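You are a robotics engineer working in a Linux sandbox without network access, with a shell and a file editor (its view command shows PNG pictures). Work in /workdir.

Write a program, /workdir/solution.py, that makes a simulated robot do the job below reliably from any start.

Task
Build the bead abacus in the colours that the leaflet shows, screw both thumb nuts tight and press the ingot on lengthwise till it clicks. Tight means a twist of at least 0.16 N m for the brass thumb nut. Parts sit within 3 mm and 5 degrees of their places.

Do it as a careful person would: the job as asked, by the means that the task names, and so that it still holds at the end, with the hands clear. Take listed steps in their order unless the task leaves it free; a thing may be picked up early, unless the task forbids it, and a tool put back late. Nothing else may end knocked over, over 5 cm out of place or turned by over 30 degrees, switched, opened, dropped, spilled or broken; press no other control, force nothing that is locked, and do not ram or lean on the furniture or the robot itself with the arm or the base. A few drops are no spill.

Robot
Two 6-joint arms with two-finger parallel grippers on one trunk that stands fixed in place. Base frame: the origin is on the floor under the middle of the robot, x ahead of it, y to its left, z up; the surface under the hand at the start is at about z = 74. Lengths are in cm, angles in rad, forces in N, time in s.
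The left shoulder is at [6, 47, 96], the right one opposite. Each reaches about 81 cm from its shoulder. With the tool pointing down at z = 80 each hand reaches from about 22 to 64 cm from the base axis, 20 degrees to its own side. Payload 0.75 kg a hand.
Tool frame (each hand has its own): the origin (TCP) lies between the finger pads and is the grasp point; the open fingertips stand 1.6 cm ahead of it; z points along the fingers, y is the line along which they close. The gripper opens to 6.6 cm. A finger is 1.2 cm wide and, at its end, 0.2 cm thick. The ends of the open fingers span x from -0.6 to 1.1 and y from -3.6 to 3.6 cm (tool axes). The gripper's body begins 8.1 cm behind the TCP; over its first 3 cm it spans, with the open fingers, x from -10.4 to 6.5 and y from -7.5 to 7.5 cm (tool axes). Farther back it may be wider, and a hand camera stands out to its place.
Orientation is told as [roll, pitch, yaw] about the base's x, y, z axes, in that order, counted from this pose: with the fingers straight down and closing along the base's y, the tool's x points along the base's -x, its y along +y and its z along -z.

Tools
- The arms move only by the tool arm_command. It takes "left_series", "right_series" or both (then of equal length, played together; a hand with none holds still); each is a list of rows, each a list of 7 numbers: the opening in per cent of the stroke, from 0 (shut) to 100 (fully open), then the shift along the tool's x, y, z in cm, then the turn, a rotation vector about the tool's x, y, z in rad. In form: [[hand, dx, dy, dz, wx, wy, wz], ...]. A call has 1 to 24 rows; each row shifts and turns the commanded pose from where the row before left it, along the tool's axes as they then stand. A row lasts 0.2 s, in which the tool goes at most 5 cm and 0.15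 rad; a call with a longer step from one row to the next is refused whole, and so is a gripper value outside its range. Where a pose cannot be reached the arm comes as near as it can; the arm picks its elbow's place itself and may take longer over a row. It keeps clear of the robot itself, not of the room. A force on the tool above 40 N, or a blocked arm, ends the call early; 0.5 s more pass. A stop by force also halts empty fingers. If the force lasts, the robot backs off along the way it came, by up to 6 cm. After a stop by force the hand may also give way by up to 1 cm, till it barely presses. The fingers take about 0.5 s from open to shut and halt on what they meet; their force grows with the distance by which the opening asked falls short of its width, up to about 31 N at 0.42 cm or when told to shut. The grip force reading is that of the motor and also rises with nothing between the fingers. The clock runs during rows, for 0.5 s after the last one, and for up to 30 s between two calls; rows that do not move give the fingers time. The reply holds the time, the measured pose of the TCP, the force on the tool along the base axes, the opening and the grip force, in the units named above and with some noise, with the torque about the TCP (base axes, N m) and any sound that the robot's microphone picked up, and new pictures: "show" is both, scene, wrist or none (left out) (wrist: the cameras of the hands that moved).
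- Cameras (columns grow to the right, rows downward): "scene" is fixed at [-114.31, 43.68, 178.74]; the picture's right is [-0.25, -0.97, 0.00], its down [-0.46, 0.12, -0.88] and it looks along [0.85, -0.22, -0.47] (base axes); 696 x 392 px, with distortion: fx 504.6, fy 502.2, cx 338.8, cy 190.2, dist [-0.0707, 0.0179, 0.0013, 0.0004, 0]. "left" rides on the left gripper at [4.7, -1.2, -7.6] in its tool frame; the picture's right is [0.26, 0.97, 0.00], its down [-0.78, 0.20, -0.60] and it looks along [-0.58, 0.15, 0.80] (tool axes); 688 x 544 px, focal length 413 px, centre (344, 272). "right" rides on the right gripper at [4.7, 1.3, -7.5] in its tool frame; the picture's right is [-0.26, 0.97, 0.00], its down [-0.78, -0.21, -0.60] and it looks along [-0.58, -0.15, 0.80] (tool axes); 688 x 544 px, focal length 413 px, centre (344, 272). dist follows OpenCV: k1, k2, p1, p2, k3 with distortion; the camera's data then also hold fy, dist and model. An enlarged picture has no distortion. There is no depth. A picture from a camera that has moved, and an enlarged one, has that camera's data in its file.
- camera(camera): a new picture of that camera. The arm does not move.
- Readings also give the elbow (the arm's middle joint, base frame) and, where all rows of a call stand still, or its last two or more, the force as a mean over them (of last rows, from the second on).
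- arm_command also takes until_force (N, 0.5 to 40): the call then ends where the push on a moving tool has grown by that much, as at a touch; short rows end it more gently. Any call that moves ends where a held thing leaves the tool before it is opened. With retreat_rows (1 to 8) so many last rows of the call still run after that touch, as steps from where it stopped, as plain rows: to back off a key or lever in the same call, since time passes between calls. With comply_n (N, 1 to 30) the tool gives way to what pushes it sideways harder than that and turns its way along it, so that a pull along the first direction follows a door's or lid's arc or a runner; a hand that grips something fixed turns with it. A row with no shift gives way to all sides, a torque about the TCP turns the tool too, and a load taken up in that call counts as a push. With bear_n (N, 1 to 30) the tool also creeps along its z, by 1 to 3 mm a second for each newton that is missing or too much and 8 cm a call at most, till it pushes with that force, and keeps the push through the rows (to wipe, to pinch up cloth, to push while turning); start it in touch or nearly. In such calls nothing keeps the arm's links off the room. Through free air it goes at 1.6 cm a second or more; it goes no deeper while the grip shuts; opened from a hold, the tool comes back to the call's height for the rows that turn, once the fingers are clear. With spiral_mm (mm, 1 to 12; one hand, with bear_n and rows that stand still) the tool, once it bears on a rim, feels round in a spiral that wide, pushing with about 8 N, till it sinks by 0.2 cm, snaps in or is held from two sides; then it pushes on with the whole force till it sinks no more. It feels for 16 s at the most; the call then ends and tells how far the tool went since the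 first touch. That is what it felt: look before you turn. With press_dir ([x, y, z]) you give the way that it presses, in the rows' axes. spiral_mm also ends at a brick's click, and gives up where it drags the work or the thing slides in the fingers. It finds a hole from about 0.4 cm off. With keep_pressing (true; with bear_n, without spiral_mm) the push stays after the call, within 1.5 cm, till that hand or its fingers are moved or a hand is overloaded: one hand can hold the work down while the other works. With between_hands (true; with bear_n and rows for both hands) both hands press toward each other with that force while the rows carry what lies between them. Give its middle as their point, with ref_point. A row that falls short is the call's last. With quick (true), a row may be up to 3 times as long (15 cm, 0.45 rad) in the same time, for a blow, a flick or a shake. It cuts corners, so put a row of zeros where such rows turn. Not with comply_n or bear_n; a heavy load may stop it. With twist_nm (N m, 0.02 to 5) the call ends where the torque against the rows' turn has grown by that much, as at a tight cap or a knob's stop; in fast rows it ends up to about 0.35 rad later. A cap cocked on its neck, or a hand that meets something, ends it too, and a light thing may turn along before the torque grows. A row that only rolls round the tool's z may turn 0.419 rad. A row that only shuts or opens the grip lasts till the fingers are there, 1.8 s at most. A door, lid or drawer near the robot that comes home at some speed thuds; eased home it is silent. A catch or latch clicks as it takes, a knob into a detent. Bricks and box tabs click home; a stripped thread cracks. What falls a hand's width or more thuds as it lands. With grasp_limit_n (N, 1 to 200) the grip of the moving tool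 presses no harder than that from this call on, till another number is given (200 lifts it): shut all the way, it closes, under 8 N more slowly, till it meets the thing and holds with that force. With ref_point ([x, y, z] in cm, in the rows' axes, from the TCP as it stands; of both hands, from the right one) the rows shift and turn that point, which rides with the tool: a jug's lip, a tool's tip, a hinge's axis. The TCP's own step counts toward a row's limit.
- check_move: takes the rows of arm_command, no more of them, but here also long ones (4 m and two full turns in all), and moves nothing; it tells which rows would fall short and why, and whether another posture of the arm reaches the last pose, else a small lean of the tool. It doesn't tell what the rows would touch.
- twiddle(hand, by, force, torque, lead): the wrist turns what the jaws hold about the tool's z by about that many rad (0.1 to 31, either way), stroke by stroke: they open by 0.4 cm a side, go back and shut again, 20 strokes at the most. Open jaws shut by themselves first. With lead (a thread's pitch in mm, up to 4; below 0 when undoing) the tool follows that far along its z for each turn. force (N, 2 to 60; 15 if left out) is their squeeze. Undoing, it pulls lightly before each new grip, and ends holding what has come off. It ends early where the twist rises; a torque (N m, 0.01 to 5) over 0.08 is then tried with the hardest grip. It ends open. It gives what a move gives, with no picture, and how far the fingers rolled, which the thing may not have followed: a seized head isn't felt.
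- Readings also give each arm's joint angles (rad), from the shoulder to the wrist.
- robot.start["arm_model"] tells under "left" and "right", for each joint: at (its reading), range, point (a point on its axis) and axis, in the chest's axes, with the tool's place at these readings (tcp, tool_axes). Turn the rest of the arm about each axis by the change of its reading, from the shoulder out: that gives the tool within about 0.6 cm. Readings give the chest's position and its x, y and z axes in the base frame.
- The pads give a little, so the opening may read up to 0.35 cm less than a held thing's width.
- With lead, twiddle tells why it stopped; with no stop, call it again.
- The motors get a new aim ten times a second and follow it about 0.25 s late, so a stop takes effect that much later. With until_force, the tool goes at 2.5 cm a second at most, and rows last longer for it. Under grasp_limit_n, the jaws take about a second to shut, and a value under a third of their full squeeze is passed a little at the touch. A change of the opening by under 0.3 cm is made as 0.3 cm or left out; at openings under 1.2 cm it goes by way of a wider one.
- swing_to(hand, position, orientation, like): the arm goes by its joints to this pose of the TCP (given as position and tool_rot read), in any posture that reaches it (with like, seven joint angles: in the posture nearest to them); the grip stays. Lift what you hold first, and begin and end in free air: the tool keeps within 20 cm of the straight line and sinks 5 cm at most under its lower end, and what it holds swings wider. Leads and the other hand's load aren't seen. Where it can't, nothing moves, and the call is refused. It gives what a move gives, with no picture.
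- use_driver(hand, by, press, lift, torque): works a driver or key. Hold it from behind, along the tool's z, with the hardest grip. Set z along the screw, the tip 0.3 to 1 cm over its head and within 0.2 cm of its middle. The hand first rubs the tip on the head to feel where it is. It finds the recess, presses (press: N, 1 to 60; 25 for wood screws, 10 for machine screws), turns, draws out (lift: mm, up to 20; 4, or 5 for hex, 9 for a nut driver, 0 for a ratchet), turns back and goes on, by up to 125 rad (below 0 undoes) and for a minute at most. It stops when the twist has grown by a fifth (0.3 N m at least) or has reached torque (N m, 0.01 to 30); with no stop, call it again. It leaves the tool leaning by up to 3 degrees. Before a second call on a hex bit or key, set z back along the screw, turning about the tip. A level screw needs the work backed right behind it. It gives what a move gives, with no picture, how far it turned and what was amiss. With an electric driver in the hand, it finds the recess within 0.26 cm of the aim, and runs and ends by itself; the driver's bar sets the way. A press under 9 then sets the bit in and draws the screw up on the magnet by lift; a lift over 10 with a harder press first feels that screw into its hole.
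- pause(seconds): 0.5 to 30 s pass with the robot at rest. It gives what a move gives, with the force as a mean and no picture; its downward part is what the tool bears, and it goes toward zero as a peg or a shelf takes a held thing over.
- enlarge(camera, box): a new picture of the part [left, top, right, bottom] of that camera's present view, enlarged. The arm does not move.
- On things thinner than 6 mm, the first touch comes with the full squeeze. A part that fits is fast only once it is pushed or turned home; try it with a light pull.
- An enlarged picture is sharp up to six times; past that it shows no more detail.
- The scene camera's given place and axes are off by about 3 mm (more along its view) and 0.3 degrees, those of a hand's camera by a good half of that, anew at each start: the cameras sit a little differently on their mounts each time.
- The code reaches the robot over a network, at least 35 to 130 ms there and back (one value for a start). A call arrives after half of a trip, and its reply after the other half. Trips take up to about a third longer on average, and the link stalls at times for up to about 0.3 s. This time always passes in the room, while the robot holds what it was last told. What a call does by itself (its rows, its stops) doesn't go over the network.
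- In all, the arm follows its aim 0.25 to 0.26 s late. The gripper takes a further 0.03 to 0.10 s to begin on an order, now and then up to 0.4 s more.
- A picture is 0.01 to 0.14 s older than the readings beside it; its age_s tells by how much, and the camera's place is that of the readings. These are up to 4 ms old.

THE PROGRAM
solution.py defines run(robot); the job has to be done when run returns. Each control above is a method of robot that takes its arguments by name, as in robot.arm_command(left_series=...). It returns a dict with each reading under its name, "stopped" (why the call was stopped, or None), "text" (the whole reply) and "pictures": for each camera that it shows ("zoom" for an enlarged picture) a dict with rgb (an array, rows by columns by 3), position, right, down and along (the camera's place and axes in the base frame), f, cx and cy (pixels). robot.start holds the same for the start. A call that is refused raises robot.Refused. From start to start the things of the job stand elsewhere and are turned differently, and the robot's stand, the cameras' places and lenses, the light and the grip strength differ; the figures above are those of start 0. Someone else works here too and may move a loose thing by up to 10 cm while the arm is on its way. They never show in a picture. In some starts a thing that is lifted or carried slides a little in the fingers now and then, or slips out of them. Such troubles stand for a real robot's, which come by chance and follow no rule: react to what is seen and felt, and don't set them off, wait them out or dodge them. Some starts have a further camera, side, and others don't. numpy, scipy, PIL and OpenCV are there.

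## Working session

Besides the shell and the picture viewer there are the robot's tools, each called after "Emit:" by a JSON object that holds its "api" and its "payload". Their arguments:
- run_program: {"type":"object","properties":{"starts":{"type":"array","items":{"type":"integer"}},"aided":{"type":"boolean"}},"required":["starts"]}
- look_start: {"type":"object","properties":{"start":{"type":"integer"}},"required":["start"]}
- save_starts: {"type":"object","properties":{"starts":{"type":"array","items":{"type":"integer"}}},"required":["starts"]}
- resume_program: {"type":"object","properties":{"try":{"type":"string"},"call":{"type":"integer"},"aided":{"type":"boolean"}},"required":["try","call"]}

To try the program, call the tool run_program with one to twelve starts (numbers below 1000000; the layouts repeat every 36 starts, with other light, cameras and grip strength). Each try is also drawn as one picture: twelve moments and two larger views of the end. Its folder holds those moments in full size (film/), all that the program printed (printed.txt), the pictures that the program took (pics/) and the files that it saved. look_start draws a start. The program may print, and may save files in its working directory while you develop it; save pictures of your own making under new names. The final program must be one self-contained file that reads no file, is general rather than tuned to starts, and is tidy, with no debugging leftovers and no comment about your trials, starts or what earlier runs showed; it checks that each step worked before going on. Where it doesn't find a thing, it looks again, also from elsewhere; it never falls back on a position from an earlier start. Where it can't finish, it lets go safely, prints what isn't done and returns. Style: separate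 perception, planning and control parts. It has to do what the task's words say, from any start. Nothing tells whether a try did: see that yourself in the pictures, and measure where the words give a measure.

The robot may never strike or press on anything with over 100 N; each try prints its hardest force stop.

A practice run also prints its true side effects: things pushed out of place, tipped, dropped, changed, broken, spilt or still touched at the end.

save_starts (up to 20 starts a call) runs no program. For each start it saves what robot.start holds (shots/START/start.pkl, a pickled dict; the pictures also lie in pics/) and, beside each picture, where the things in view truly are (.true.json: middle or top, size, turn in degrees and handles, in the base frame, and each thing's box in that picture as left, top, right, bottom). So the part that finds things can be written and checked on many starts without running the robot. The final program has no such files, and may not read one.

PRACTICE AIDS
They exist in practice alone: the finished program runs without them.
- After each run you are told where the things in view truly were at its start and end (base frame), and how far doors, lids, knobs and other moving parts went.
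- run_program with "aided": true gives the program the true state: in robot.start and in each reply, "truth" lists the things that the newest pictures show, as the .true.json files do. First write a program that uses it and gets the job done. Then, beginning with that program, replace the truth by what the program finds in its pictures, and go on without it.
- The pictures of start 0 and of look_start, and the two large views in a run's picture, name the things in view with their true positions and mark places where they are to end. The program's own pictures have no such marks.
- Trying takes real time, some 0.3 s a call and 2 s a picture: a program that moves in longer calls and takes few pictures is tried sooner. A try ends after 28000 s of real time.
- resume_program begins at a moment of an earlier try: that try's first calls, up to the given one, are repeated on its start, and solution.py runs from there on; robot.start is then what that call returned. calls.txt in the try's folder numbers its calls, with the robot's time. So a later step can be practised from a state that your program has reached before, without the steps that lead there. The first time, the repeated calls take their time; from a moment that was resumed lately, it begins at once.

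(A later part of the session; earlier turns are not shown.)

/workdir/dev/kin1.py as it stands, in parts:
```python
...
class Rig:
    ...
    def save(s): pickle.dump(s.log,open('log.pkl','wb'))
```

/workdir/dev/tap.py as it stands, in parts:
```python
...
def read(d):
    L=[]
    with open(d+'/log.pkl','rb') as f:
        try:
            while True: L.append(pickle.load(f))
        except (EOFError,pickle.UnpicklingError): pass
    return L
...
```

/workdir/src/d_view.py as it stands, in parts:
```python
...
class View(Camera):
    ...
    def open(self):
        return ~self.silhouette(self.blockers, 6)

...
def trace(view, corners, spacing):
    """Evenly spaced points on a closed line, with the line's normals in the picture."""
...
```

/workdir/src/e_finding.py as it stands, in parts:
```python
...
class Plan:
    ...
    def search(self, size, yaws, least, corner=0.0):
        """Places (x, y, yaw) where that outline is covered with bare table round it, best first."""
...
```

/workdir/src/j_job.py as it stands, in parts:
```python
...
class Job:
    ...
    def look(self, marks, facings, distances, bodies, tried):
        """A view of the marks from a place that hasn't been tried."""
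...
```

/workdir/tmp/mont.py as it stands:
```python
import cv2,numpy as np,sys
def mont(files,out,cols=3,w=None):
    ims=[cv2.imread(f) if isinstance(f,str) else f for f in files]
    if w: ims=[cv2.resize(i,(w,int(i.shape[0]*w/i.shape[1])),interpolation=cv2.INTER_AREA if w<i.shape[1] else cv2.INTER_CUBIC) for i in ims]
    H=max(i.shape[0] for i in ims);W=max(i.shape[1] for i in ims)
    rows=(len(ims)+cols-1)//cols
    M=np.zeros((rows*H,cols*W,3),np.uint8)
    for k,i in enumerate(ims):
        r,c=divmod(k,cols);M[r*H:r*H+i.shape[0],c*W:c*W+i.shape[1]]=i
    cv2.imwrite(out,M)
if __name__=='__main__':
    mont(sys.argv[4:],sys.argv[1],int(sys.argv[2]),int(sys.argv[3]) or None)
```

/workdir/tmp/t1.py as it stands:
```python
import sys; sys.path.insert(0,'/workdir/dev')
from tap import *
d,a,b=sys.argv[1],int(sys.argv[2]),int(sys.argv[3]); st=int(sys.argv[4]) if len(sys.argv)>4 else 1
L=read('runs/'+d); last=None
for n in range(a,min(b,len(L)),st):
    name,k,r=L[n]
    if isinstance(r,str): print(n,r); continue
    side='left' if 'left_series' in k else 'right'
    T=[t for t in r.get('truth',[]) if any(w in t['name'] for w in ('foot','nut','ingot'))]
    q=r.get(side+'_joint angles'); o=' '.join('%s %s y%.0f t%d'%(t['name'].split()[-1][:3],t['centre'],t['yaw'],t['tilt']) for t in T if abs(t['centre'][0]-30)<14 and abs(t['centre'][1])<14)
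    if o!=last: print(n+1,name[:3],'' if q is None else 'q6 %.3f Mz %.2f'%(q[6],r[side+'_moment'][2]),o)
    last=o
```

```bash
cd /workdir && sed -n 653,693p runs/018_start3/trace.txt | cut -c1-170; python3 tmp/t1.py 018_start3 754 800; echo; grep -n "TASK.*ingot" -A28 runs/018_start10/trace.txt | cut -c1-170 | tail -30
```

```text
 754 1187.4 TASK right ingot [48.0 0.8] tilt 20 cost 1.7 slot [0.0 16.6]
 755 1190.8   travel [46 1 82] err [0.0 0.7 0.8] 3.4s
 756 1190.8   part ingot sup 0.82 n 80 [0.04 -0.03 0.00][-0.0 0.0 -1.4]  -true[-0.08 -0.20 0.00]
 759 1195.5   settle in 2 [-0.00 0.26 -0.16]
 760 1196.4   aim off 0.08 in 1 lean 19.9
 761 1197.7   grip w 2.50
 762 1197.7   held sup 0.74 n 109 x9 [0.24 0.02 2.10] d[-0.10 0.02 0.11][-0.0 5.9 1.3] -true[0.18 -0.28 -0.07]
 764 1204.8   travel [24 1 97] err [0.0 -0.5 -0.3] 4.5s
 765 1204.8   held sup 0.73 n 107 x9 [0.22 -0.09 2.21] d[-0.03 -0.11 0.11][-0.2 -1.4 -0.1] -true[0.36 -0.04 -0.11] tilt 5
 765 1204.8   foot sup 0.78 n 330 [0.14 -0.03 -0.20][0.0 -0.0 -0.2]  -true[0.34 -0.28 -0.20]
 767 1208.3   settle in 1 [0.17 0.02 0.09]
 768 1208.3   held sup 0.78 n 108 [0.26 -0.10 2.13] d[0.04 -0.01 -0.07][-0.0 0.4 -1.1] -true[0.29 -0.13 -0.10] tilt 5
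 768 1208.3   foot sup 0.78 n 99 [-0.10 -0.17 -0.13][0.1 0.1 -0.2]  -true[0.24 -0.45 -0.13]
 769 1209.5   aim off 0.01 in 1 lean 24.4
 770 1211.1   sink 1.34 -> [0.08 0.14 -1.04] F 1.0
 771 1211.1   held sup 0.75 n 106 x3 [0.17 -0.14 2.27] d[-0.09 -0.04 0.13][0.1 -1.9 -0.6] -true[0.42 -0.11 -0.12] tilt 3
 771 1211.1   thread depth 0.59
 779 1219.0   aim off 0.12 in 8 lean 22.9
 780 1220.6   press F 5.5 [-0.02 -0.08] z 92.92 
 781 1222.1   press F 7.8 [-0.01 -0.04] z 92.80 
 782 1223.7   press F 10.0 [0.01 0.09] z 92.73 
 783 1225.3   press F 14.6 [0.01 0.10] z 92.70 
 784 1226.8   press F 16.7 [-0.00 0.09] z 92.69 
 785 1228.4   press F 18.5 [-0.03 0.02] z 92.64 
 786 1230.0   press F 22.8 [-0.05 -0.04] z 92.56 
 787 1231.6   press F 25.0 [-0.05 -0.05] z 92.55 
 788 1233.1   press F 28.7 [-0.04 -0.07] z 92.51 
 789 1234.7   press F 30.0 [-0.04 -0.11] z 92.51 
 790 1236.3   press F 30.3 [-0.03 -0.16] z 92.43 
 791 1237.8   press F 35.2 [-0.02 -0.26] z 92.26 
 792 1240.0 !!!! SETBACK in snap : the ingot doesn't click
 795 1247.4   travel [30 -45 104] err [0.0 -0.1 -0.6] 3.7s
 855 1350.0 SURVEY rounds 4 foot [28.6 0.8] 78 {'rail': 1} mounted 19
 855 1350.0 !!!! SETBACK in attempt : a part is missing or out of reach
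 915 1456.0 SURVEY rounds 6 foot [28.3 0.3] 78 {'rail': 1} mounted 19
 915 1456.0 !!!! SETBACK in attempt : a part is missing or out of reach
 945 1508.8 SURVEY rounds 7 foot [28.6 0.8] 78 {'rail': 1} mounted 19
 945 1508.8 !!!! SETBACK in attempt : a part is missing or out of reach
1005 1611.2 SURVEY rounds 9 foot [28.6 0.9] 78 {'rail': 1} mounted 19
1005 1611.2 !!!! SETBACK in attempt : a part is missing or out of reach
755 arm q6 1.011 Mz -0.07 foo [28.6, 0.7, 82.7] y78 t0
756 cam  foo [28.6, 0.7, 82.7] y78 t0 nut [26.9, -7.5, 91.7] y-84 t0
764 arm q6 -0.244 Mz -0.05 foo [28.6, 0.7, 82.7] y78 t0 nut [26.9, -7.5, 91.7] y-84 t0 ing [23.7, 0.9, 95.8] y80 t5
765 cam  foo [28.6, 0.7, 82.7] y78 t0 nut [26.9, -7.5, 91.7] y-84 t0 nut [30.4, 8.8, 91.7] y-20 t0 ing [23.7, 0.9, 95.8] y80 t5
766 arm q6 -0.377 Mz -0.02 foo [28.6, 0.7, 82.7] y78 t0 nut [26.9, -7.5, 91.7] y-84 t0 nut [30.4, 8.8, 91.7] y-20 t0 ing [28.4, 0.1, 93.6] y80 t4
767 arm q6 -0.367 Mz 0.03 foo [28.6, 0.7, 82.7] y78 t0 nut [26.9, -7.5, 91.7] y-84 t0 nut [30.4, 8.8, 91.7] y-20 t0 ing [28.8, 0.5, 93.3] y79 t5
769 arm q6 -0.356 Mz 0.05 foo [28.6, 0.7, 82.7] y78 t0 nut [26.9, -7.5, 91.7] y-84 t0 nut [30.4, 8.8, 91.7] y-20 t0 ing [28.5, 0.4, 93.1] y78 t4
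770 arm q6 -0.349 Mz 0.01 foo [28.6, 0.7, 82.7] y78 t0 nut [26.9, -7.5, 91.7] y-84 t0 nut [30.4, 8.8, 91.7] y-20 t0 ing [28.6, 0.6, 92.0] y78 t3
773 arm q6 -0.335 Mz 0.04 foo [28.6, 0.7, 82.7] y78 t0 nut [26.9, -7.5, 91.7] y-84 t0 nut [30.4, 8.8, 91.7] y-20 t0 ing [28.6, 0.6, 92.0] y77 t3
774 arm q6 -0.347 Mz -0.02 foo [28.6, 0.7, 82.7] y78 t0 nut [26.9, -7.5, 91.7] y-84 t0 nut [30.4, 8.8, 91.7] y-20 t0 ing [28.6, 0.6, 92.0] y78 t4
775 arm q6 -0.342 Mz 0.02 foo [28.6, 0.6, 82.7] y78 t0 nut [26.9, -7.5, 91.7] y-84 t0 nut [30.3, 8.7, 91.7] y-20 t0 ing [28.6, 0.5, 92.0] y78 t3
776 arm q6 -0.342 Mz 0.00 foo [28.6, 0.6, 82.7] y78 t0 nut [26.9, -7.5, 91.7] y-84 t0 nut [30.3, 8.7, 91.8] y-20 t0 ing [28.6, 0.5, 92.0] y78 t3
777 arm q6 -0.337 Mz 0.03 foo [28.6, 0.6, 82.7] y78 t0 nut [26.9, -7.6, 91.7] y-84 t0 nut [30.3, 8.7, 91.8] y-20 t0 ing [28.6, 0.5, 92.1] y77 t3
778 arm q6 -0.339 Mz -0.08 foo [28.6, 0.6, 82.8] y78 t0 nut [26.9, -7.6, 91.7] y-84 t0 nut [30.3, 8.6, 91.8] y-20 t0 ing [28.6, 0.4, 92.1] y78 t3
780 arm q6 -0.346 Mz 0.01 foo [28.6, 0.5, 82.8] y78 t1 nut [26.9, -7.7, 91.7] y-84 t1 nut [30.2, 8.6, 91.9] y-20 t1 ing [28.5, 0.3, 92.1] y78 t3
781 arm q6 -0.346 Mz -0.07 foo [28.6, 0.6, 82.8] y78 t1 nut [26.9, -7.7, 91.7] y-84 t1 nut [30.2, 8.6, 91.9] y-20 t1 ing [28.5, 0.4, 92.0] y78 t3
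782 arm q6 -0.344 Mz -0.03 foo [28.6, 0.6, 82.7] y78 t0 nut [26.9, -7.5, 91.7] y-84 t0 nut [30.3, 8.7, 91.7] y-20 t0 ing [28.6, 0.5, 91.9] y78 t4
783 arm q6 -0.344 Mz -0.03 foo [28.6, 0.6, 82.7] y78 t0 nut [26.9, -7.5, 91.7] y-84 t0 nut [30.3, 8.8, 91.7] y-20 t0 ing [28.6, 0.5, 91.9] y78 t4
784 arm q6 -0.344 Mz -0.05 foo [28.6, 0.6, 82.7] y78 t0 nut [26.9, -7.5, 91.7] y-84 t0 nut [30.2, 8.8, 91.7] y-20 t0 ing [28.5, 0.5, 91.9] y78 t4
785 arm q6 -0.344 Mz -0.10 foo [28.6, 0.6, 82.7] y78 t0 nut [26.9, -7.5, 91.7] y-84 t0 nut [30.2, 8.7, 91.7] y-20 t0 ing [28.5, 0.5, 91.9] y78 t6
786 arm q6 -0.346 Mz -0.02 foo [28.6, 0.6, 82.7] y78 t0 nut [26.9, -7.5, 91.7] y-84 t0 nut [30.2, 8.7, 91.7] y-20 t0 ing [28.5, 0.5, 91.9] y78 t7
790 arm q6 -0.353 Mz -0.07 foo [28.6, 0.6, 82.7] y78 t0 nut [26.9, -7.5, 91.7] y-84 t0 nut [30.2, 8.7, 91.7] y-20 t0 ing [28.6, 0.4, 91.9] y77 t8
791 arm q6 -0.344 Mz -0.04 foo [28.6, 0.6, 82.7] y78 t0 nut [26.9, -7.5, 91.7] y-84 t0 nut [30.2, 8.7, 91.7] y-20 t0 ing [28.6, 0.5, 92.0] y78 t4
792 arm q6 -0.344 Mz 0.00 foo [28.5, 0.6, 82.7] y78 t0 nut [26.9, -7.6, 91.7] y-84 t0 nut [30.2, 8.7, 91.7] y-20 t0 ing [28.6, 0.5, 92.0] y78 t4
793 arm q6 -0.346 Mz -0.09 foo [28.6, 0.6, 82.7] y78 t0 nut [26.9, -7.6, 91.7] y-84 t0 nut [30.2, 8.7, 91.7] y-20 t0 ing [28.6, 0.6, 91.9] y80 t0
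799 cam  foo [28.6, 0.6, 82.7] y78 t0 nut [26.9, -7.6, 91.7] y-84 t0 nut [30.2, 8.7, 91.7] y-20 t0

749:1101 1789.0 TASK left ingot [42.2 41.3] tilt 0 cost 0.7 slot [0.0 16.6]
750-1102 1792.9   travel [42 41 82] err [-0.6 -0.4 -0.1] 3.9s
751-1103 1792.9   part ingot sup 0.92 n 72 [-0.01 0.18 -0.01][0.0 -0.0 -0.8] 
752-1106 1797.7   settle in 2 [-0.17 -0.34 -0.09]
753-1111 1802.5   aim off 0.07 in 5 lean 0.3
754-1112 1803.7   grip w 2.41
755-1113 1803.7   held sup 0.94 n 80 [0.10 0.01 1.91] d[0.06 0.01 -0.07][-0.1 -0.3 -1.7]
756-1115 1810.3   travel [32 0 95] err [0.7 0.2 0.5] 4.2s
757-1116 1810.3   held sup 1.00 n 81 [0.14 0.13 1.90] d[0.04 0.11 -0.00][0.1 0.2 0.3]
758-1116 1810.3   foot sup 0.86 n 385 [-0.21 0.18 -0.28][-0.0 0.2 0.2]  -true[0.11 0.15 -0.28]
759-1118 1813.5   settle in 1 [0.39 0.02 0.32]
760-1119 1813.5   held sup 0.96 n 79 [0.12 0.10 1.89] d[-0.02 -0.02 -0.01][-0.2 -0.3 -0.5]
761-1119 1813.5   foot sup 0.88 n 204 [-0.14 0.31 -0.30][0.2 0.8 -0.1]  -true[0.11 0.42 -0.30]
762-1123 1817.6   aim off 0.05 in 4 lean 0.4
763-1124 1819.7   sink 1.73 -> [0.09 0.07 -0.83] F 7.2
764-1125 1819.7   held sup 0.94 n 79 [0.09 0.13 1.88] d[-0.02 0.03 -0.01][-0.1 -0.0 -0.2]
765-1126 1821.8   thread MISS
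766-1128 1829.3   travel [25 3 95] err [0.1 0.1 0.1] 7.5s
767-1129 1829.3   held sup 0.97 n 79 [-0.05 0.07 1.89] d[-0.14 -0.06 0.00][-0.2 0.3 0.8]
768-1129 1829.3   foot sup 0.86 n 376 [0.09 -0.43 -0.27][0.1 -0.3 -0.1]  -true[0.27 -0.06 -0.27]
769-1131 1832.7   settle in 1 [0.06 -0.07 0.10]
770-1132 1832.7   held sup 1.00 n 79 [-0.03 0.06 1.86] d[0.02 -0.00 -0.02][-0.1 -0.1 -0.2]
771-1132 1832.7   foot sup 0.79 n 193 [0.01 -0.30 -0.36][-0.0 -0.3 -0.1]  -true[0.20 -0.37 -0.36]
772-1134 1835.0   aim off 0.04 in 2 lean 0.7
773-1135 1836.5   sink 1.19 -> [-0.02 0.10 -0.31] F 7.2
774-1136 1836.5   held sup 0.97 n 79 [-0.05 0.10 1.87] d[-0.02 0.03 0.01][-0.1 1.1 -0.2]
775-1137 1838.4   thread MISS
776-1139 1846.4   travel [31 -0 98] err [0.3 0.0 0.3] 8.0s
777-1140 1846.4   held sup 0.90 n 77 [0.10 0.15 1.94] d[0.15 0.05 0.07][0.2 -0.4 -0.3]
```

```bash
cd /workdir && sed -n 777,810p runs/018_start10/trace.txt | cut -c1-150; python3 tmp/t1.py 018_start10 1116 1170 | sed -E 's/nut \[[^]]*\] y-?[0-9]+ t[0-9]+//g'
```

```text
1140 1846.4   held sup 0.90 n 77 [0.10 0.15 1.94] d[0.15 0.05 0.07][0.2 -0.4 -0.3]
1140 1846.4   foot sup 0.90 n 344 [-0.09 0.49 -0.22][-0.0 0.2 0.3]  -true[0.11 0.13 -0.22]
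1142 1850.0   settle in 1 [-0.08 -0.02 0.07]
1143 1850.0   held sup 0.89 n 76 [0.08 0.13 1.90] d[-0.02 -0.02 -0.04][-0.2 -0.1 -0.1]
1143 1850.0   foot sup 0.88 n 197 [-0.13 0.36 -0.29][0.2 0.8 -0.2]  -true[0.14 0.47 -0.29]
1145 1852.2   aim off 0.06 in 2 lean 1.5
1146 1853.8   sink 1.41 -> [0.03 0.04 -0.58] F 4.4
1147 1853.8   held sup 0.95 n 78 [0.14 0.17 1.86] d[0.06 0.04 -0.04][-0.1 0.3 0.0]
1148 1855.6   thread MISS
1150 1863.2   travel [23 -1 95] err [0.1 -0.1 0.1] 7.6s
1151 1863.2   held sup 0.94 n 80 [0.02 0.05 1.81] d[-0.12 -0.11 -0.05][-0.4 0.0 -3.0]
1151 1863.2   foot sup 0.93 n 298 [0.11 -0.47 -0.29][0.1 -0.4 0.2]  -true[0.29 -0.05 -0.29]
1153 1866.5   settle in 1 [0.01 0.18 0.05]
1154 1866.5   held sup 0.88 n 80 [0.04 0.09 1.78] d[0.02 0.03 -0.03][-0.1 -0.0 -0.3]
1154 1866.5   foot sup 0.86 n 202 [0.04 -0.22 -0.29][0.0 -0.3 -0.2]  -true[0.21 -0.28 -0.29]
1156 1868.7   aim off 0.05 in 2 lean 2.2
1157 1870.2   sink 1.18 -> [0.05 0.20 -0.84] F 2.3
1158 1870.2   held sup 0.88 n 80 [0.05 0.06 1.75] d[0.01 -0.02 -0.03][-0.3 0.4 0.1]
1158 1870.2   thread depth 0.42
1166 1878.1   aim off 0.16 in 8 lean 3.7
1167 1879.6   press F 6.5 [0.04 -0.02] z 92.28 
1168 1881.2   press F 12.5 [0.00 -0.02] z 92.26 
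1169 1882.8   press F 15.9 [0.01 -0.02] z 92.24 
1170 1884.3   press F 16.0 [0.01 -0.01] z 92.23 
1171 1885.9   press F 18.0 [0.00 0.02] z 92.11 heard: snap
1175 1894.7   travel [25 3 104] err [-0.2 -0.2 -0.0] 3.5s
1176 1894.7   foot sup 0.89 n 649 [0.22 0.34 -0.24][0.4 -0.3 0.0]  -true[0.34 -0.01 -0.24]
1176 1894.7   mounted ingot sup 0.91 n 65 [-0.01 0.01 0.03][-0.0 0.0 -0.2]
1176 1894.7 SEEN 1 of 1 seated 1
1177 1898.7   travel [30 45 104] err [-0.7 -0.2 -0.7] 4.0s
1117 arm q6 2.400 Mz -0.04 foo [28.0, 1.3, 82.7] y-108 t0
```

```bash
cd /workdir && cat dev/tap.py | head -50; python3 - <<'E'
import sys; sys.path.insert(0,'dev')
from tap import *
L=read('runs/018_start10')
for n in (1122,1123,1133,1134,1144,1145,1155,1156,1166,1170):
    name,k,r=L[n]; print(n+1,name,r.get('left_position'),r.get('left_wrist_force'),[ (t['name'][-5:],t['centre'],t['tilt']) for t in r.get('truth',[]) if 'ingot' in t['name'] or 'foot' in t['name']])
E
```

```text
"""dev only: logs every call; can replay a logged try first"""
import pickle,cv2,os,numpy as np,time
class Refused(Exception): pass
def read(d):
    L=[]
    with open(d+'/log.pkl','rb') as f:
        try:
            while True: L.append(pickle.load(f))
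        except (EOFError,pickle.UnpicklingError): pass
    return L
def fill(r):
    r=dict(r); r['pictures']={c:dict(p,rgb=cv2.imread(p['file'])[...,::-1].copy()) for c,p in r['pictures'].items()}; return r
class End(BaseException): pass
class Tap:
    def __init__(s,robot,replay=None,upto=10**9,log=True):
        s.robot=robot; s.n=0; s.Refused=robot.Refused if robot else Refused; s.old=read(replay)[:upto+1] if replay else []; s.f=open('log.pkl','wb') if log else None; s.last=None; s.diverged=None
        s.start=s._do('start',{})
    def _do(s,name,k):
        if s.n<len(s.old):
            e=s.old[s.n]
            if e[0]!=name: raise End(f'replay diverged at {s.n}: {e[0]} vs {name}')
            r=e[2] if isinstance(e[2],str) else fill(e[2])
        elif s.robot is None: raise End('log ended')
        else:
            try: r=s.robot.start if name=='start' else getattr(s.robot,name)(**k)
            except s.Refused as x: r=str(x)
            d=r
            if not isinstance(r,str):
                d=dict(r); d['pictures']={}
                for c,p in r['pictures'].items():
                    fn=os.path.abspath(f'im{s.n:04d}_{c}.png'); cv2.imwrite(fn,p['rgb'][...,::-1],[cv2.IMWRITE_PNG_COMPRESSION,1]); d['pictures'][c]={**{a:b for a,b in p.items() if a!='rgb'},'file':fn}
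            e=(name,k,d)
        if s.f: pickle.dump(e,s.f); s.f.flush()
        s.n+=1; s.last=r
        if isinstance(r,str): raise s.Refused(r)
        return r
    def __getattr__(s,name): return lambda **k:s._do(name,k)
1123 arm_command [28.1, 1.64, 93.95] [2.8, -6.7, 0.0] [(' foot', [28.0, 1.3, 82.7], 0)]
1124 arm_command [28.19, 1.71, 93.12] [0.0, 2.5, 7.2] [(' foot', [28.0, 1.3, 82.7], 0)]
1134 arm_command [27.9, 0.86, 93.33] [1.8, -1.8, 1.4] [(' foot', [28.0, 1.3, 82.7], 0)]
1135 arm_command [27.88, 0.96, 93.02] [-0.7, 4.2, 7.2] [(' foot', [28.0, 1.3, 82.7], 0)]
1145 arm_command [28.18, 1.62, 93.66] [-1.0, 2.5, -0.3] [(' foot', [28.0, 1.3, 82.7], 0)]
1146 arm_command [28.21, 1.66, 93.08] [-1.1, 4.2, 4.4] [(' foot', [28.0, 1.3, 82.7], 0)]
1156 arm_command [27.89, 0.9, 93.3] [-0.2, -3.1, 1.2] [(' foot', [28.0, 1.3, 82.7], 0)]
1157 arm_command [27.94, 1.1, 92.46] [0.5, 1.3, 2.3] [(' foot', [28.0, 1.3, 82.7], 0)]
1167 arm_command [28.04, 1.07, 92.31] [-0.7, 6.7, 6.9] [(' foot', [28.0, 1.3, 82.7], 0)]
1171 arm_command [28.0, 1.11, 92.14] [-0.8, 6.5, 18.7] [(' foot', [28.0, 1.3, 82.7], 0)]
```

```bash
cd /workdir && ls runs/018_start10/im11{19,25,32,36,43,47,54,58}_left.png && python3 - <<'E'
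from PIL import Image
ims=[Image.open('runs/018_start10/im%04d_left.png'%n).crop((200,130,520,450)) for n in (1119,1125,1132,1136,1143,1147,1154,1158)]
W=Image.new('RGB',(4*320,2*320))
for i,im in enumerate(ims): W.paste(im,((i//2)*320,(i%2)*320))
W.save('tmp/ing10.png')
E
```

```text
ls: cannot access 'runs/018_start10/im1119_left.png': No such file or directory
ls: cannot access 'runs/018_start10/im1125_left.png': No such file or directory
ls: cannot access 'runs/018_start10/im1132_left.png': No such file or directory
ls: cannot access 'runs/018_start10/im1136_left.png': No such file or directory
ls: cannot access 'runs/018_start10/im1143_left.png': No such file or directory
ls: cannot access 'runs/018_start10/im1147_left.png': No such file or directory
ls: cannot access 'runs/018_start10/im1154_left.png': No such file or directory
ls: cannot access 'runs/018_start10/im1158_left.png': No such file or directory
```

```bash
cd /workdir && cat > tmp/t2.py <<'E'
import sys,re; sys.path.insert(0,'/workdir/dev')
from tap import *
from scipy.spatial.transform import Rotation as Ro
for d in sys.argv[1:]:
    L=read('runs/'+d); lines=open('runs/'+d+'/trace.txt').read().splitlines(); task=None
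    for i,l in enumerate(lines):
        if 'TASK' in l: task=l.split(); ns=[]
        if task and task[4] in('nut','ingot') and 'slot' in task:
            if '  foot' in l: ns.append(re.search(r'sup (\S+) n (\d+)',l).group(0)[4:])
            if ' sink ' in l:
                n=int(l.split()[0])-2; r=L[n][2]; side=task[3]; sx=float(re.search(r'slot \[(\S+)',' '.join(task)).group(1))
                T=r.get('truth',[]); f=[t for t in T if 'foot' in t['name']]; p=[t for t in T if task[4] in t['name'] and t['centre'][2]>92.1]
                R=Ro.from_euler('xyz',r[side+'_tool_rot']).as_matrix()@np.diag([-1,1,-1]); look=-R[:2,0]
                res=[x for x in lines[i:i+4] if 'thread' in x]
                if not f: print(d,n,'nofoot'); continue
                f=f[0]; a=np.radians(f['yaw']); u=np.array([np.cos(a),np.sin(a)]); pos=np.array(r[side+'_position'][:2])
                stud=min((np.array(f['centre'][:2])+s*abs(sx)*u for s in(1,-1)),key=lambda c:np.linalg.norm(c-pos))
                out=(stud-f['centre'][:2]) if sx else u
                ang=np.degrees(np.arctan2(out[0]*look[1]-out[1]*look[0],out@look))
                e=np.array(p[0]['centre'][:2])-stud if p else None
                print(d[4:],n,task[4],'look-vs-outward %4.0f'%ang,'err along/lat',None if e is None else np.round([e@look,e@R[:2,1]],2),ns[-2:],res[0].split('thread')[1] if res else '', re.search(r'F \S+',l).group(0))
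E
python3 tmp/t2.py 017_start100 018_start{1,3,5,7,8,10}
```

```text
start100 589 nut look-vs-outward  -92 err along/lat None ['0.93 n 724', '0.92 n 644']  depth 0.04 F 8.9
start100 678 nut look-vs-outward  -16 err along/lat None ['0.81 n 185', '0.98 n 53']  depth 0.17 F 4.5
start1 517 nut look-vs-outward  -74 err along/lat None ['0.87 n 699', '0.82 n 596']  depth 0.18 F 5.0
start1 660 nut look-vs-outward  -11 err along/lat None ['0.68 n 84', '0.79 n 61']  depth -0.01 F 5.6Traceback (most recent call last):
  File "/workdir/tmp/t2.py", line 13, in <module>
    R=Ro.from_euler('xyz',r[side+'_tool_rot']).as_matrix()@np.diag([-1,1,-1]); look=-R[:2,0]
                          ~^^^^^^^^^^^^^^^^^^
KeyError: 'left_tool_rot'
```

```bash
cd /workdir && sed -i 's/n=int(l.split()\[0\])-2; r=L\[n\]\[2\]/n=int(l.split()[0])-1; r=L[n][2]/; s/T=r.get(.truth.,\[\]);/T=L[n+1][2].get("truth",[]);/' tmp/t2.py && python3 tmp/t2.py 017_start100 018_start{1,3,5,7,8,10}
```

```text
start100 590 nut look-vs-outward  -92 err along/lat None ['0.93 n 724', '0.92 n 644']  depth 0.04 F 8.9
start100 679 nut look-vs-outward  -15 err along/lat None ['0.81 n 185', '0.98 n 53']  depth 0.17 F 4.5
start1 518 nut look-vs-outward  -74 err along/lat None ['0.87 n 699', '0.82 n 596']  depth 0.18 F 5.0
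start1 661 nut look-vs-outward  -11 err along/lat None ['0.68 n 84', '0.79 n 61']  depth -0.01 F 5.6
start1 734 nut look-vs-outward  -16 err along/lat [-0.5  -0.27] ['0.88 n 98', '0.93 n 67']  depth 0.45 F 3.7
start3 460 nut look-vs-outward  -12 err along/lat None ['0.79 n 154', '0.96 n 26']  MISS F 4.8
start3 474 nut look-vs-outward  -58 err along/lat None ['0.83 n 179', '0.89 n 158']  depth 0.05 F 10.0
start3 613 nut look-vs-outward  -56 err along/lat None ['0.88 n 457', '0.68 n 495']  depth 0.13 F 4.0
start3 769 ingot look-vs-outward    2 err along/lat None ['0.78 n 330', '0.78 n 99']  depth 0.59 F 1.0
start5 624 nut look-vs-outward  -62 err along/lat None ['0.94 n 485', '0.90 n 497']  depth 0.05 F 7.4
start7 562 nut look-vs-outward  -78 err along/lat None ['0.57 n 684', '0.43 n 614']  depth 0.64 F -0.8
start7 775 nut look-vs-outward  -14 err along/lat None ['0.85 n 148', '0.95 n 56']  MISS F 7.1
start8 512 nut look-vs-outward  -28 err along/lat None ['0.80 n 87', '1.00 n 37']  MISS F 8.5
start8 524 nut look-vs-outward  -73 err along/lat None ['0.89 n 370', '0.87 n 302']  depth 0.15 F 6.3
start8 740 nut look-vs-outward    2 err along/lat None ['0.93 n 180', '0.62 n 48']  MISS F 17.2
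start8 801 nut look-vs-outward  -43 err along/lat None ['0.72 n 122', '0.90 n 125']  depth 0.03 F 18.7
start10 646 nut look-vs-outward  -71 err along/lat None ['0.88 n 616', '0.87 n 557']  depth 0.17 F 6.6
start10 890 nut look-vs-outward    1 err along/lat None ['0.91 n 233', '0.54 n 48']  depth 0.15 F 4.7
start10 1123 ingot look-vs-outward  179 err along/lat None ['0.86 n 385', '0.88 n 204']  MISS F 7.2
start10 1134 ingot look-vs-outward   -1 err along/lat None ['0.86 n 376', '0.79 n 193']  MISS F 7.2
start10 1145 ingot look-vs-outward  179 err along/lat None ['0.90 n 344', '0.88 n 197']  MISS F 4.4
start10 1156 ingot look-vs-outward   -4 err along/lat None ['0.93 n 298', '0.86 n 202']  depth 0.42 F 2.3
```

```bash
cd /workdir && awk '$1>=530 && $1<=640' runs/018_start7/trace.txt | cut -c1-150 | grep -v " roll " | head -60; grep -nE "SETBACK|SURVEY" runs/018_start7/trace.txt | cut -c1-170
```

```text
 530  876.3   sink 1.51 -> [0.11 -0.03 -0.86] F 3.1
 531  876.3   held sup 0.99 n 178 [-0.01 -0.15 1.79] d[-0.01 -0.00 -0.01][0.1 0.1 0.0]
 532  878.3   thread MISS
 534  886.0   travel [25 -2 95] err [-0.1 -0.1 -0.0] 7.7s
 535  886.0   held sup 1.00 n 178 [0.20 -0.05 1.82] d[0.21 0.11 0.03][-0.0 -0.1 0.0]
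 535  886.0   foot sup 0.79 n 134 [-0.36 0.31 -0.04][-0.0 -0.0 -0.8]  -true[0.60 0.08 -0.04]
 537  889.4   settle in 1 [0.24 -0.09 0.03]
 538  889.4   held sup 0.99 n 178 [0.18 -0.07 1.82] d[-0.01 -0.03 0.00][-0.0 0.1 0.0]
 539  890.6   aim off 0.08 in 1 lean 0.7
 540  892.5   sink 1.62 -> [-0.03 -0.14 -1.69] F 0.9
 541  892.5   held sup 1.00 n 178 [0.18 -0.05 1.81] d[-0.00 0.03 -0.00][0.0 -0.2 -0.1]
 541  892.5   thread depth 1.06
 542  894.9   aim off 0.09 in 0 lean 0.4
 546  903.4   travel [20 -2 107] err [0.1 -0.0 -0.1] 4.1s
 547  903.4   foot sup 0.86 n 607 [0.21 -0.34 -0.36][-0.4 -0.4 0.2]  -true[0.74 -0.19 -0.36]
 547  903.4   mounted rail sup 0.95 n 217 [0.10 -0.04 -0.07][-0.0 0.0 0.0]
 547  903.4 SEEN 1 of 1 seated 1
 547  903.4 TASK right nut [38.1 -13.6] tilt 0 cost 0.9 slot [-8.3 16.6]
 548  907.3   travel [38 -14 82] err [0.1 -0.1 0.2] 3.9s
 549  907.3   part nut sup 0.70 n 56 x9 [-0.04 -0.28 -0.01][0.0 -0.0 0.0] 
 551  911.0   settle in 1 [-0.10 -0.17 -0.04]
 552  912.0   aim off 0.13 in 1 lean 0.0
 553  913.2   grip w 2.28
 554  913.2   held sup 0.72 n 61 x9 [-0.19 -0.04 2.14] d[-0.17 -0.04 0.16][-0.1 -0.5 0.0]
 557  924.3   travel [29 -3 99] err [-0.1 0.1 -0.2] 8.4s
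 558  924.3   held sup 0.77 n 61 [-0.07 -0.17 2.18] d[0.13 -0.13 0.03][-0.1 0.1 0.0]
 558  924.3   foot sup 0.57 n 684 x25 [0.08 0.33 0.31][-0.0 -0.6 -0.3]  -true[0.68 0.20 0.30]
 560  932.5   settle in 1 [-0.08 0.13 0.08]
 561  932.5   held sup 0.84 n 61 [-0.10 -0.16 2.19] d[-0.03 0.01 0.02][0.0 0.1 0.0]
 561  932.5   foot sup 0.43 n 614 NONE 
 562  934.0   aim off 0.05 in 1 lean 1.2
 563  935.6   sink 1.07 -> [-0.03 -0.11 -1.10] F -0.8
 564  935.6   held sup 0.84 n 61 [-0.10 -0.17 2.20] d[-0.00 -0.01 0.01][-0.0 0.3 0.0]
 564  935.6   thread depth 0.64
 571  950.3   nut sup 0.80 n 82 x8 [0.26 -0.16 -0.13][-0.0 -0.0 -0.0] intool[-0.07 -0.08 2.16]
 573  953.1   nut sup 0.78 n 83 [0.02 -0.03 -0.07][-0.0 0.0 0.0] intool[-0.04 0.01 2.09]
 574  955.0   settle in 1 [-0.04 0.07 0.07]
 582  963.3   aim off 0.13 in 8 lean 0.5
 583  964.6   grip w 2.28
 589  977.6   nut sup 0.79 n 81 [0.07 -0.10 -0.02][0.0 -0.0 0.0] intool[-0.05 -0.02 2.39]
 591  980.4   nut sup 0.76 n 80 x3 [-0.11 -0.03 -0.09][0.0 0.0 0.0] intool[-0.18 -0.08 2.49]
 592  982.1   settle in 1 [0.12 0.19 0.14]
 593  983.1   aim off 0.06 in 1 lean 0.3
 594  984.4   grip w 2.28
 601  999.8   nut sup 0.77 n 83 x4 [0.10 -0.04 -0.04][0.0 -0.0 -0.0] intool[-0.02 -0.13 2.10]
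 603 1002.7   nut sup 0.77 n 82 x3 [-0.08 0.00 -0.11][-0.0 0.0 0.0] intool[-0.17 0.11 2.14]
 604 1003.9   aim off 0.06 in 1 lean 0.5
 605 1005.2   grip w 2.24
 612 1021.4   nut sup 0.72 n 83 x9 [0.17 -0.06 -0.08][-0.0 -0.0 -0.0] intool[-0.01 -0.12 2.07]
 614 1024.3   nut sup 0.78 n 83 [-0.05 0.00 -0.05][-0.0 0.0 -0.0] intool[-0.12 0.08 2.04]
 616 1026.6   aim off 0.06 in 2 lean 1.2
 617 1027.8   grip w 2.18
 624 1041.8   nut sup 0.73 n 83 x9 [0.22 0.01 -0.12][0.0 -0.0 0.0] intool[-0.08 -0.13 2.10]
 626 1044.8   nut sup 0.78 n 83 [-0.07 0.04 -0.10][-0.0 0.0 -0.0] intool[-0.20 -0.01 2.08]
 626 1044.8   aim off 0.07 in 0 lean 1.1
 627 1046.2   grip w 2.18
 634 1061.5   nut sup 0.76 n 83 [0.03 -0.08 -0.02][0.0 -0.0 0.0] intool[-0.14 -0.01 2.04]
 636 1064.3   nut sup 0.82 n 83 [-0.12 0.06 -0.05][-0.0 0.0 0.0] intool[-0.15 -0.03 2.07]
 640 1068.7   aim off 0.06 in 4 lean 1.0
2:  31   54.1 SURVEY rounds 1 foot [53.6 -15.9] 96 {'beam': 1, 'rail': 1, 'green': 4, 'red': 5, 'nut': 2, 'ingot': 1, 'yellow': 3, 'white': 3} mounted 0
17:  45   92.1 !!!! SETBACK in attempt : the leaflet can't be read
19:  79  150.2 SURVEY rounds 2 foot [53.6 -16.0] 95 {'beam': 1, 'rail': 1, 'nut': 2, 'red': 5, 'yellow': 3, 'white': 3, 'green': 4, 'ingot': 1} mounted 0
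55: 164  312.4 SURVEY rounds 3 foot [27.6 -0.2] 90 {'beam': 1, 'rail': 1, 'red': 5, 'white': 3, 'yellow': 3, 'green': 4, 'nut': 2, 'ingot': 1} mounted 0
525: 674 1122.1 !!!! SETBACK in press : a part slipped out of the right hand
527: 738 1235.0 SURVEY rounds 5 foot [27.2 -0.1] 86 {'nut': 1, 'ingot': 1} mounted 17
572: 780 1317.0 !!!! SETBACK in fit : the foot isn't where it was
573: 782 1323.7 !!!! SETBACK in travel : the left arm was stopped in row 11 (left hand): the force on the tool passed its limit at 41 N (the readings are from after the s
575: 846 1439.3 SURVEY rounds 7 foot [35.4 -0.2] 30 {'rail': 1, 'ingot': 1} mounted 18
584: 859 1466.0 !!!! SETBACK in attempt : a part is missing or out of reach
586: 892 1522.8 SURVEY rounds 8 foot [35.3 -0.5] 29 {'rail': 1, 'ingot': 1} mounted 18
587: 892 1522.8 !!!! SETBACK in attempt : a part is missing or out of reach
588: 952 1633.2 SURVEY rounds 10 foot [35.4 -0.6] 30 {'rail': 1, 'ingot': 1} mounted 18
589: 952 1633.2 !!!! SETBACK in attempt : a part is missing or out of reach
590: 982 1689.4 SURVEY rounds 11 foot [35.3 -0.5] 29 {'rail': 1, 'ingot': 1} mounted 18
591: 982 1689.4 !!!! SETBACK in attempt : a part is missing or out of reach
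```

```bash
cd /workdir && cat dev/replay.py dev/load.py; awk '$1>=655 && $1<=790' runs/018_start7/trace.txt | cut -c1-130 | awk '!/ roll /|| NR%3==0' | head -70 | tail -45; python3 tmp/t1.py 018_start7 770 790
```

```text
"""offline replay of a logged run with its own snapshot; collects the arguments of the locate_* calls"""
import sys,re,pickle,copy; sys.path.insert(0,'/workdir/dev')
from load import *
from tap import *
def collect(d,names,keep=lambda n,name,a:True):
    snap=re.search(r"files=\['(.*?)'",open(d+'/solution.py').read()).group(1); S=load(files=[snap]); tap=Tap(None,d,log=False); out=[]
    def wrap(name):
        f=getattr(S,name)
        def g(*a,**k):
            r=f(*a,**k)
            if keep(tap.n,name,a):
                v=a[0]; rest=[]
                for x in a[1:]:
                    if isinstance(x,S.Scene): x=dict(table=x.table,leaflet=x.leaflet,foot=x.foot.pose,mounted=[(p.kind,p.pose) for p in x.mounted],parts=[(p.kind,p.pose) for p in x.parts])
                    elif isinstance(x,S.Part): x=(x.kind,x.pose)
                    elif isinstance(x,list): x=[b[1] for b in x]
                    rest.append(x)
                c,p=next(iter(tap.old[tap.n-1][2]['pictures'].items()))
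                out.append(dict(n=tap.n-1,name=name,pic=p,side=c,frame=v.frame,tool=v.blockers[0][1],width=v.blockers[0][0].solids[0].corners[0,1]*2+.03,args=rest,r=r))
            return r
        setattr(S,name,g)
    for n in names: wrap(n)
    try: S.run(tap)
    except End as e: print(e)
    return out
def view_of(S,c):
    return S.View(dict(c['pic'],rgb=cv2.imread(c['pic']['file'])[...,::-1].copy()),c['frame'],[(S.finger_shape(c['width']),c['tool'])])
def scene_of(S,d):
    sc=S.Scene.__new__(S.Scene); sc.misses=[]; sc.table=d['table']; sc.leaflet=d['leaflet']; sc.foot=S.Part('foot',d['foot']); sc.mounted=[S.Part(*p) for p in d['mounted']]; sc.parts=[S.Part(*p) for p in d['parts']]; return sc
if __name__=='__main__':
    for d in sys.argv[1:]:
        pickle.dump(collect(d,['locate_part','locate_foot','locate_held','locate_mounted']),open(d+'/cases.pkl','wb'))
import glob,types,sys,pickle,numpy as np
np.set_printoptions(precision=2,suppress=True,linewidth=170)
def source(): return '\n\n'.join(open(f).read() for f in sorted(glob.glob('/workdir/src/*.py')))
def load(g=None,files=None):
    m=types.ModuleType('sol'); sys.modules['sol']=m
    for f in files or sorted(glob.glob('/workdir/src/*.py')): exec(compile(open(f).read(),f,'exec'),m.__dict__)
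    if g is not None: g.update({k:v for k,v in m.__dict__.items() if not k.startswith('__')})
    return m
sys.path.insert(0,'/workdir/tmp')
from mont import mont
import cv2
def overlay(S,view,items,gamma=.65,crop=None,scale=1,text=''):
    im=(255*(np.clip(view.rgb,0,255)/255)**gamma).astype(np.uint8)[...,::-1].copy(); o=np.zeros(2)
    if crop is not None:
        c,r=crop; M=np.array([[scale,0,r*scale-c[0]*scale],[0,scale,r*scale-c[1]*scale]],float); im=cv2.warpAffine(im,M,(int(2*r*scale),int(2*r*scale)),flags=cv2.INTER_CUBIC); o=M[:,2]
    elif scale!=1: im=cv2.warpAffine(im,np.array([[scale,0,0],[0,scale,0.]]),tuple((view.size*scale).astype(int)))
    for it in items:
        P,N=S.visible_edges(view,it[0],it[1],it[2] if len(it)>2 else ())
        if not len(P): continue
        uv=view.project(P); m,c=S.find_edges(view,uv,N,1.)
        for p,ok in zip(uv*scale+o,(abs(m)<1.3)&(c>.03)): cv2.circle(im,tuple(np.round(p*8).astype(int)),6,(255,80,0) if ok else (255,0,255),-1,cv2.LINE_AA,3)
    cv2.putText(im,text,(3,14),0,.5,(255,255,255),1); return im
def shapefit(S,make,x0,cases,sig=None,iters=6,sp0=3):
    """cases: (view,T,freedom,blockers,args); alternates pose fits with shape steps (joint GN via Schur)"""
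    x=np.array(x0,float); x0=x.copy(); Ts=[c[1] for c in cases]; sig=np.full(len(x),.2) if sig is None else np.array(sig)
    for it in range(iters):
        H=np.diag(1/sig**2); g=-(x-x0)/sig**2; sp=max(1,sp0*.6**it); sup=[]
        for i,(v,T0,fr,bl,args) in enumerate(cases):
            sh=make(*args,*x); f=S.fit_pose(v,sh,T0,fr,start=Ts[i],blockers=bl,spread=sp); T=Ts[i]=f.pose; sup.append(f.support)
            P,N=S.visible_edges(v,sh,T,bl); uv=v.project(P); m,c=S.find_edges(v,uv,N,sp); w=.3*c**2/(c**2+.04**2)/(1+(m/sp)**2)**2
            def verts(s): return np.vstack([q.corners for q in s.solids]+list(s.rims))
            V=S.apply(T,verts(sh)); segs=[]; o=0
            for r in [q.corners for q in sh.solids]:
                h=cv2.convexHull(v.project(V[o:o+len(r)]).astype(np.float32),returnPoints=False).ravel()+o; segs+=list(zip(h,np.roll(h,-1))); o+=len(r)
            for r in sh.rims: h=np.arange(len(r))+o; segs+=list(zip(h,np.roll(h,-1))); o+=len(r)
            a,b=np.array(segs).T; D=V[b]-V[a]; t=np.clip(((P[:,None]-V[a])*D).sum(-1)/((D*D).sum(-1)+1e-12),0,1); k=np.linalg.norm(V[a]+t[...,None]*D-P[:,None],axis=-1).argmin(1); t=t[np.arange(len(P)),k][:,None]; a,b=a[k],b[k]
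            Js=[]
            for j in range(len(x)):
                y=x.copy(); y[j]+=1e-3; dV=S.apply(T,verts(make(*args,*y)))-V; Js.append(((v.project(P+dV[a]*(1-t)+dV[b]*t)-uv)*N).sum(1)/1e-3)
            arm=P-T[:3,3]; Jp=np.stack([((v.project(P+1e-4*mo)-uv)*N).sum(1)/1e-4 for mo in [np.broadcast_to(e,arm.shape) for e in np.eye(3)]+[np.cross(e,arm) for e in np.eye(3)]],1); Js=np.stack(Js,1)
            st=1/np.maximum(fr,1e-4)**2; dr=np.r_[T[:3,3]-T0[:3,3],S.rotation_vector(T[:3,:3]@T0[:3,:3].T)]
            A=(Jp.T*w)@Jp+np.diag(st); B=(Jp.T*w)@Js; gp=(Jp.T*w)@m-st*dr
            H+=(Js.T*w)@Js-B.T@np.linalg.solve(A,B); g+=(Js.T*w)@m-B.T@np.linalg.solve(A,gp)
        x+=np.linalg.solve(H,g)
    print('shape',np.round(x,3).tolist(),'sd',np.round(np.sqrt(np.diag(np.linalg.inv(H))),3).tolist(),'support %.2f'%np.mean(sup)); return x,Ts
MOUNT={'left':([4.712,-1.226,-7.635],[-.5438,-.4184,1.264]),'right':([4.701,1.2635,-7.494],[-.4482,-.5825,1.7589])}
def draw_scene(S,sc,views=None,scale=1.5):
    P=S.Plan; im=np.full(P.XY.shape[:2]+(3,),60,np.uint8); im[sc.to_edge>0]=(130,120,80)
    if views:
        pts=np.dstack([P.XY,np.full(P.XY.shape[:2],sc.table+.9)]); acc=0; n=0
        for v in views:
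            px=v.project(pts); ok=(v.inside(px)&(v.sample(np.uint8(v.open),px)>0))*(v.eye[2]-sc.table)**4/np.linalg.norm(pts-v.eye,axis=-1)**4; acc=acc+v.sample(v.rgb,px)*ok[...,None]; n=n+ok
        im=(acc/(n[...,None]+1e-9)).astype(np.uint8)[...,::-1].copy(); im[sc.to_edge==0]//=2
    for h,c in ((3.,(255,0,255)),(14.,(0,0,255))): im[sc.to_clutter[h]==0]=c
    im=cv2.resize(im[::-1,::-1],None,fx=scale,fy=scale); H,W=P.XY.shape[:2]
    px=lambda p:np.round(np.stack([W-.5-(p[...,1]+72)/P.CELL,H-.5-(p[...,0]-10)/P.CELL],-1)*scale).astype(np.int32)
    for p in sc.parts+[sc.foot]:
        cv2.polylines(im,[px(S.apply(p.pose,S.rectangle(*S.SIZE[p.kind])))],True,(255,255,255),1); cv2.putText(im,p.kind[:2],tuple(int(a) for a in px(p.xy)+[7,-5]),0,.4,(0,255,255))
    cv2.polylines(im,[px(S.apply(sc.leaflet,S.SHEET_CORNERS))],True,(0,255,0),1); return im
 739 1245.2   travel [23 -0 104] err [-0.1 -0.2 0.0] 10.2s
 740 1245.2   foot sup 0.89 n 563 [0.24 0.15 0.17][-0.2 -0.1 -0.1]  -true[0.59 -0.03 0.17]
 740 1245.2   mounted nut sup 0.68 n 50 x3 [-0.02 0.02 0.28][-0.0 -0.0 0.0]
 740 1245.2   mounted nut sup 0.15 n 39 x3 NONE
 741 1248.0   travel [20 17 107] err [0.1 -0.0 0.1] 2.8s
 742 1248.0   foot sup 0.90 n 511 [0.16 -0.10 0.24][-0.2 -0.0 -0.2]  -true[0.73 -0.09 0.24]
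 742 1248.0   mounted nut sup 0.09 n 32 x3 NONE
 744 1254.9   travel [33 8 104] err [0.0 0.2 0.0] 6.9s
 745 1254.9   foot sup 0.89 n 670 [-0.15 0.37 0.22][-0.0 -0.1 0.1]  -true[0.56 0.31 0.22]
 745 1254.9   mounted nut sup 0.08 n 26 x3 NONE
 745 1254.9 SEEN 1 of 2 seated 1
 746 1260.6   travel [30 45 104] err [0.1 -0.0 0.0] 5.7s
 747 1266.0   travel [27 -8 99] err [-0.1 0.1 -0.2] 5.4s
 748 1266.0   part nut sup 0.60 n 58 x9 [0.41 -0.13 -0.01][-0.0 0.0 -0.0] 
 750 1269.6   settle in 1 [0.07 -0.08 0.04]
 750 1269.6   aim off 0.10 in 0 lean 0.2
 751 1270.9   grip w 2.15
 752 1270.9   held sup 0.77 n 53 [-0.13 -0.12 2.18] d[-0.06 -0.12 0.16][-0.1 -1.9 -0.0]
 754 1274.0   press F 3.8 [-0.00 -0.01] z 92.89 ard: thudheard: thud
 755 1275.7   press F 7.3 [-0.00 -0.01] z 92.89 ard: thudheard: thud
 756 1277.3   press F 13.2 [0.01 -0.01] z 92.89 ard: thudheard: thud
 761 1287.8   travel [30 -45 104] err [0.5 0.1 -0.1] 5.1s
 761 1287.8 TASK left nut [45.8 8.1] tilt 0 cost 2.9 slot [8.3 16.6]
 762 1291.6   travel [46 8 82] err [-0.4 -0.5 0.1] 3.8s
 763 1291.6   part nut sup 0.67 n 55 x9 [-0.10 0.06 -0.00][-0.0 -0.0 0.0] 
 765 1295.2   settle in 1 [-0.16 0.04 0.05]
 766 1296.2   aim off 0.07 in 1 lean 0.4
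 767 1297.4   grip w 2.28
 768 1297.4   held sup 0.86 n 63 [-0.20 -0.01 1.94] d[-0.16 -0.01 -0.08][-0.0 0.8 0.0]
 770 1305.3   travel [31 7 97] err [0.1 -0.0 -0.0] 5.0s
 771 1305.3   held sup 0.75 n 65 x4 [-0.40 -0.01 1.93] d[-0.20 0.00 -0.01][-0.1 -0.1 0.0]
 771 1305.3   foot sup 0.85 n 148 x5 [0.17 -0.25 0.12][-0.1 -0.1 -0.1]  -true[0.79 0.08 0.12]
 773 1309.2   settle in 1 [-0.10 -0.00 0.02]
 774 1309.2   held sup 0.74 n 62 x9 [-0.48 -0.02 2.06] d[-0.08 -0.01 0.13][0.1 1.5 -0.0]
 774 1309.2   foot sup 0.95 n 56 [0.02 -0.07 -0.08][-0.0 -0.2 -0.3]  -true[0.76 0.03 -0.08]
 775 1310.6   aim off 0.02 in 1 lean 0.4
 776 1312.3   sink 1.26 -> [0.12 -0.02 -0.59] F 7.1
 777 1312.3   held sup 0.77 n 64 x2 [-0.32 -0.04 1.86] d[0.16 -0.02 -0.21][-0.1 -1.8 0.0]
 778 1314.3   thread MISS
 779 1317.0   travel [27 10 97] err [0.2 0.2 -0.4] 2.7s
 780 1317.0   held sup 0.70 n 56 x9 [-0.55 0.06 1.96] d[-0.23 0.09 0.10][0.1 -0.9 0.0]
 780 1317.0   foot sup 0.27 n 102 x25 NONE 
 780 1317.0 !!!! SETBACK in fit : the foot isn't where it was
 782 1323.7 !!!! SETBACK in travel : the left arm was stopped in row 11 (left hand): the force on the tool passed its limit at 41 
 786 1332.2   travel [30 45 104] err [-0.7 0.4 0.9] 3.6s
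771 cam  foo [26.7, 0.1, 82.7] y-94 t0
778 arm q6 2.251 Mz 0.00 foo [26.7, 0.6, 83.5] y-94 t5
779 arm q6 1.457 Mz 0.08 foo [26.3, 4.0, 84.4] y-99 t11
781 arm q6 1.449 Mz -0.04 foo [26.4, 5.4, 85.3] y-101 t17
782 arm q6 0.302 Mz -0.12 foo [33.9, -0.4, 83.3] y-128 t20
783 arm q6 0.309 Mz -0.05 foo [34.3, 0.1, 83.0] y-149 t3
784 arm q6 0.309 Mz -0.02 foo [34.7, -0.2, 82.7] y-150 t0
```

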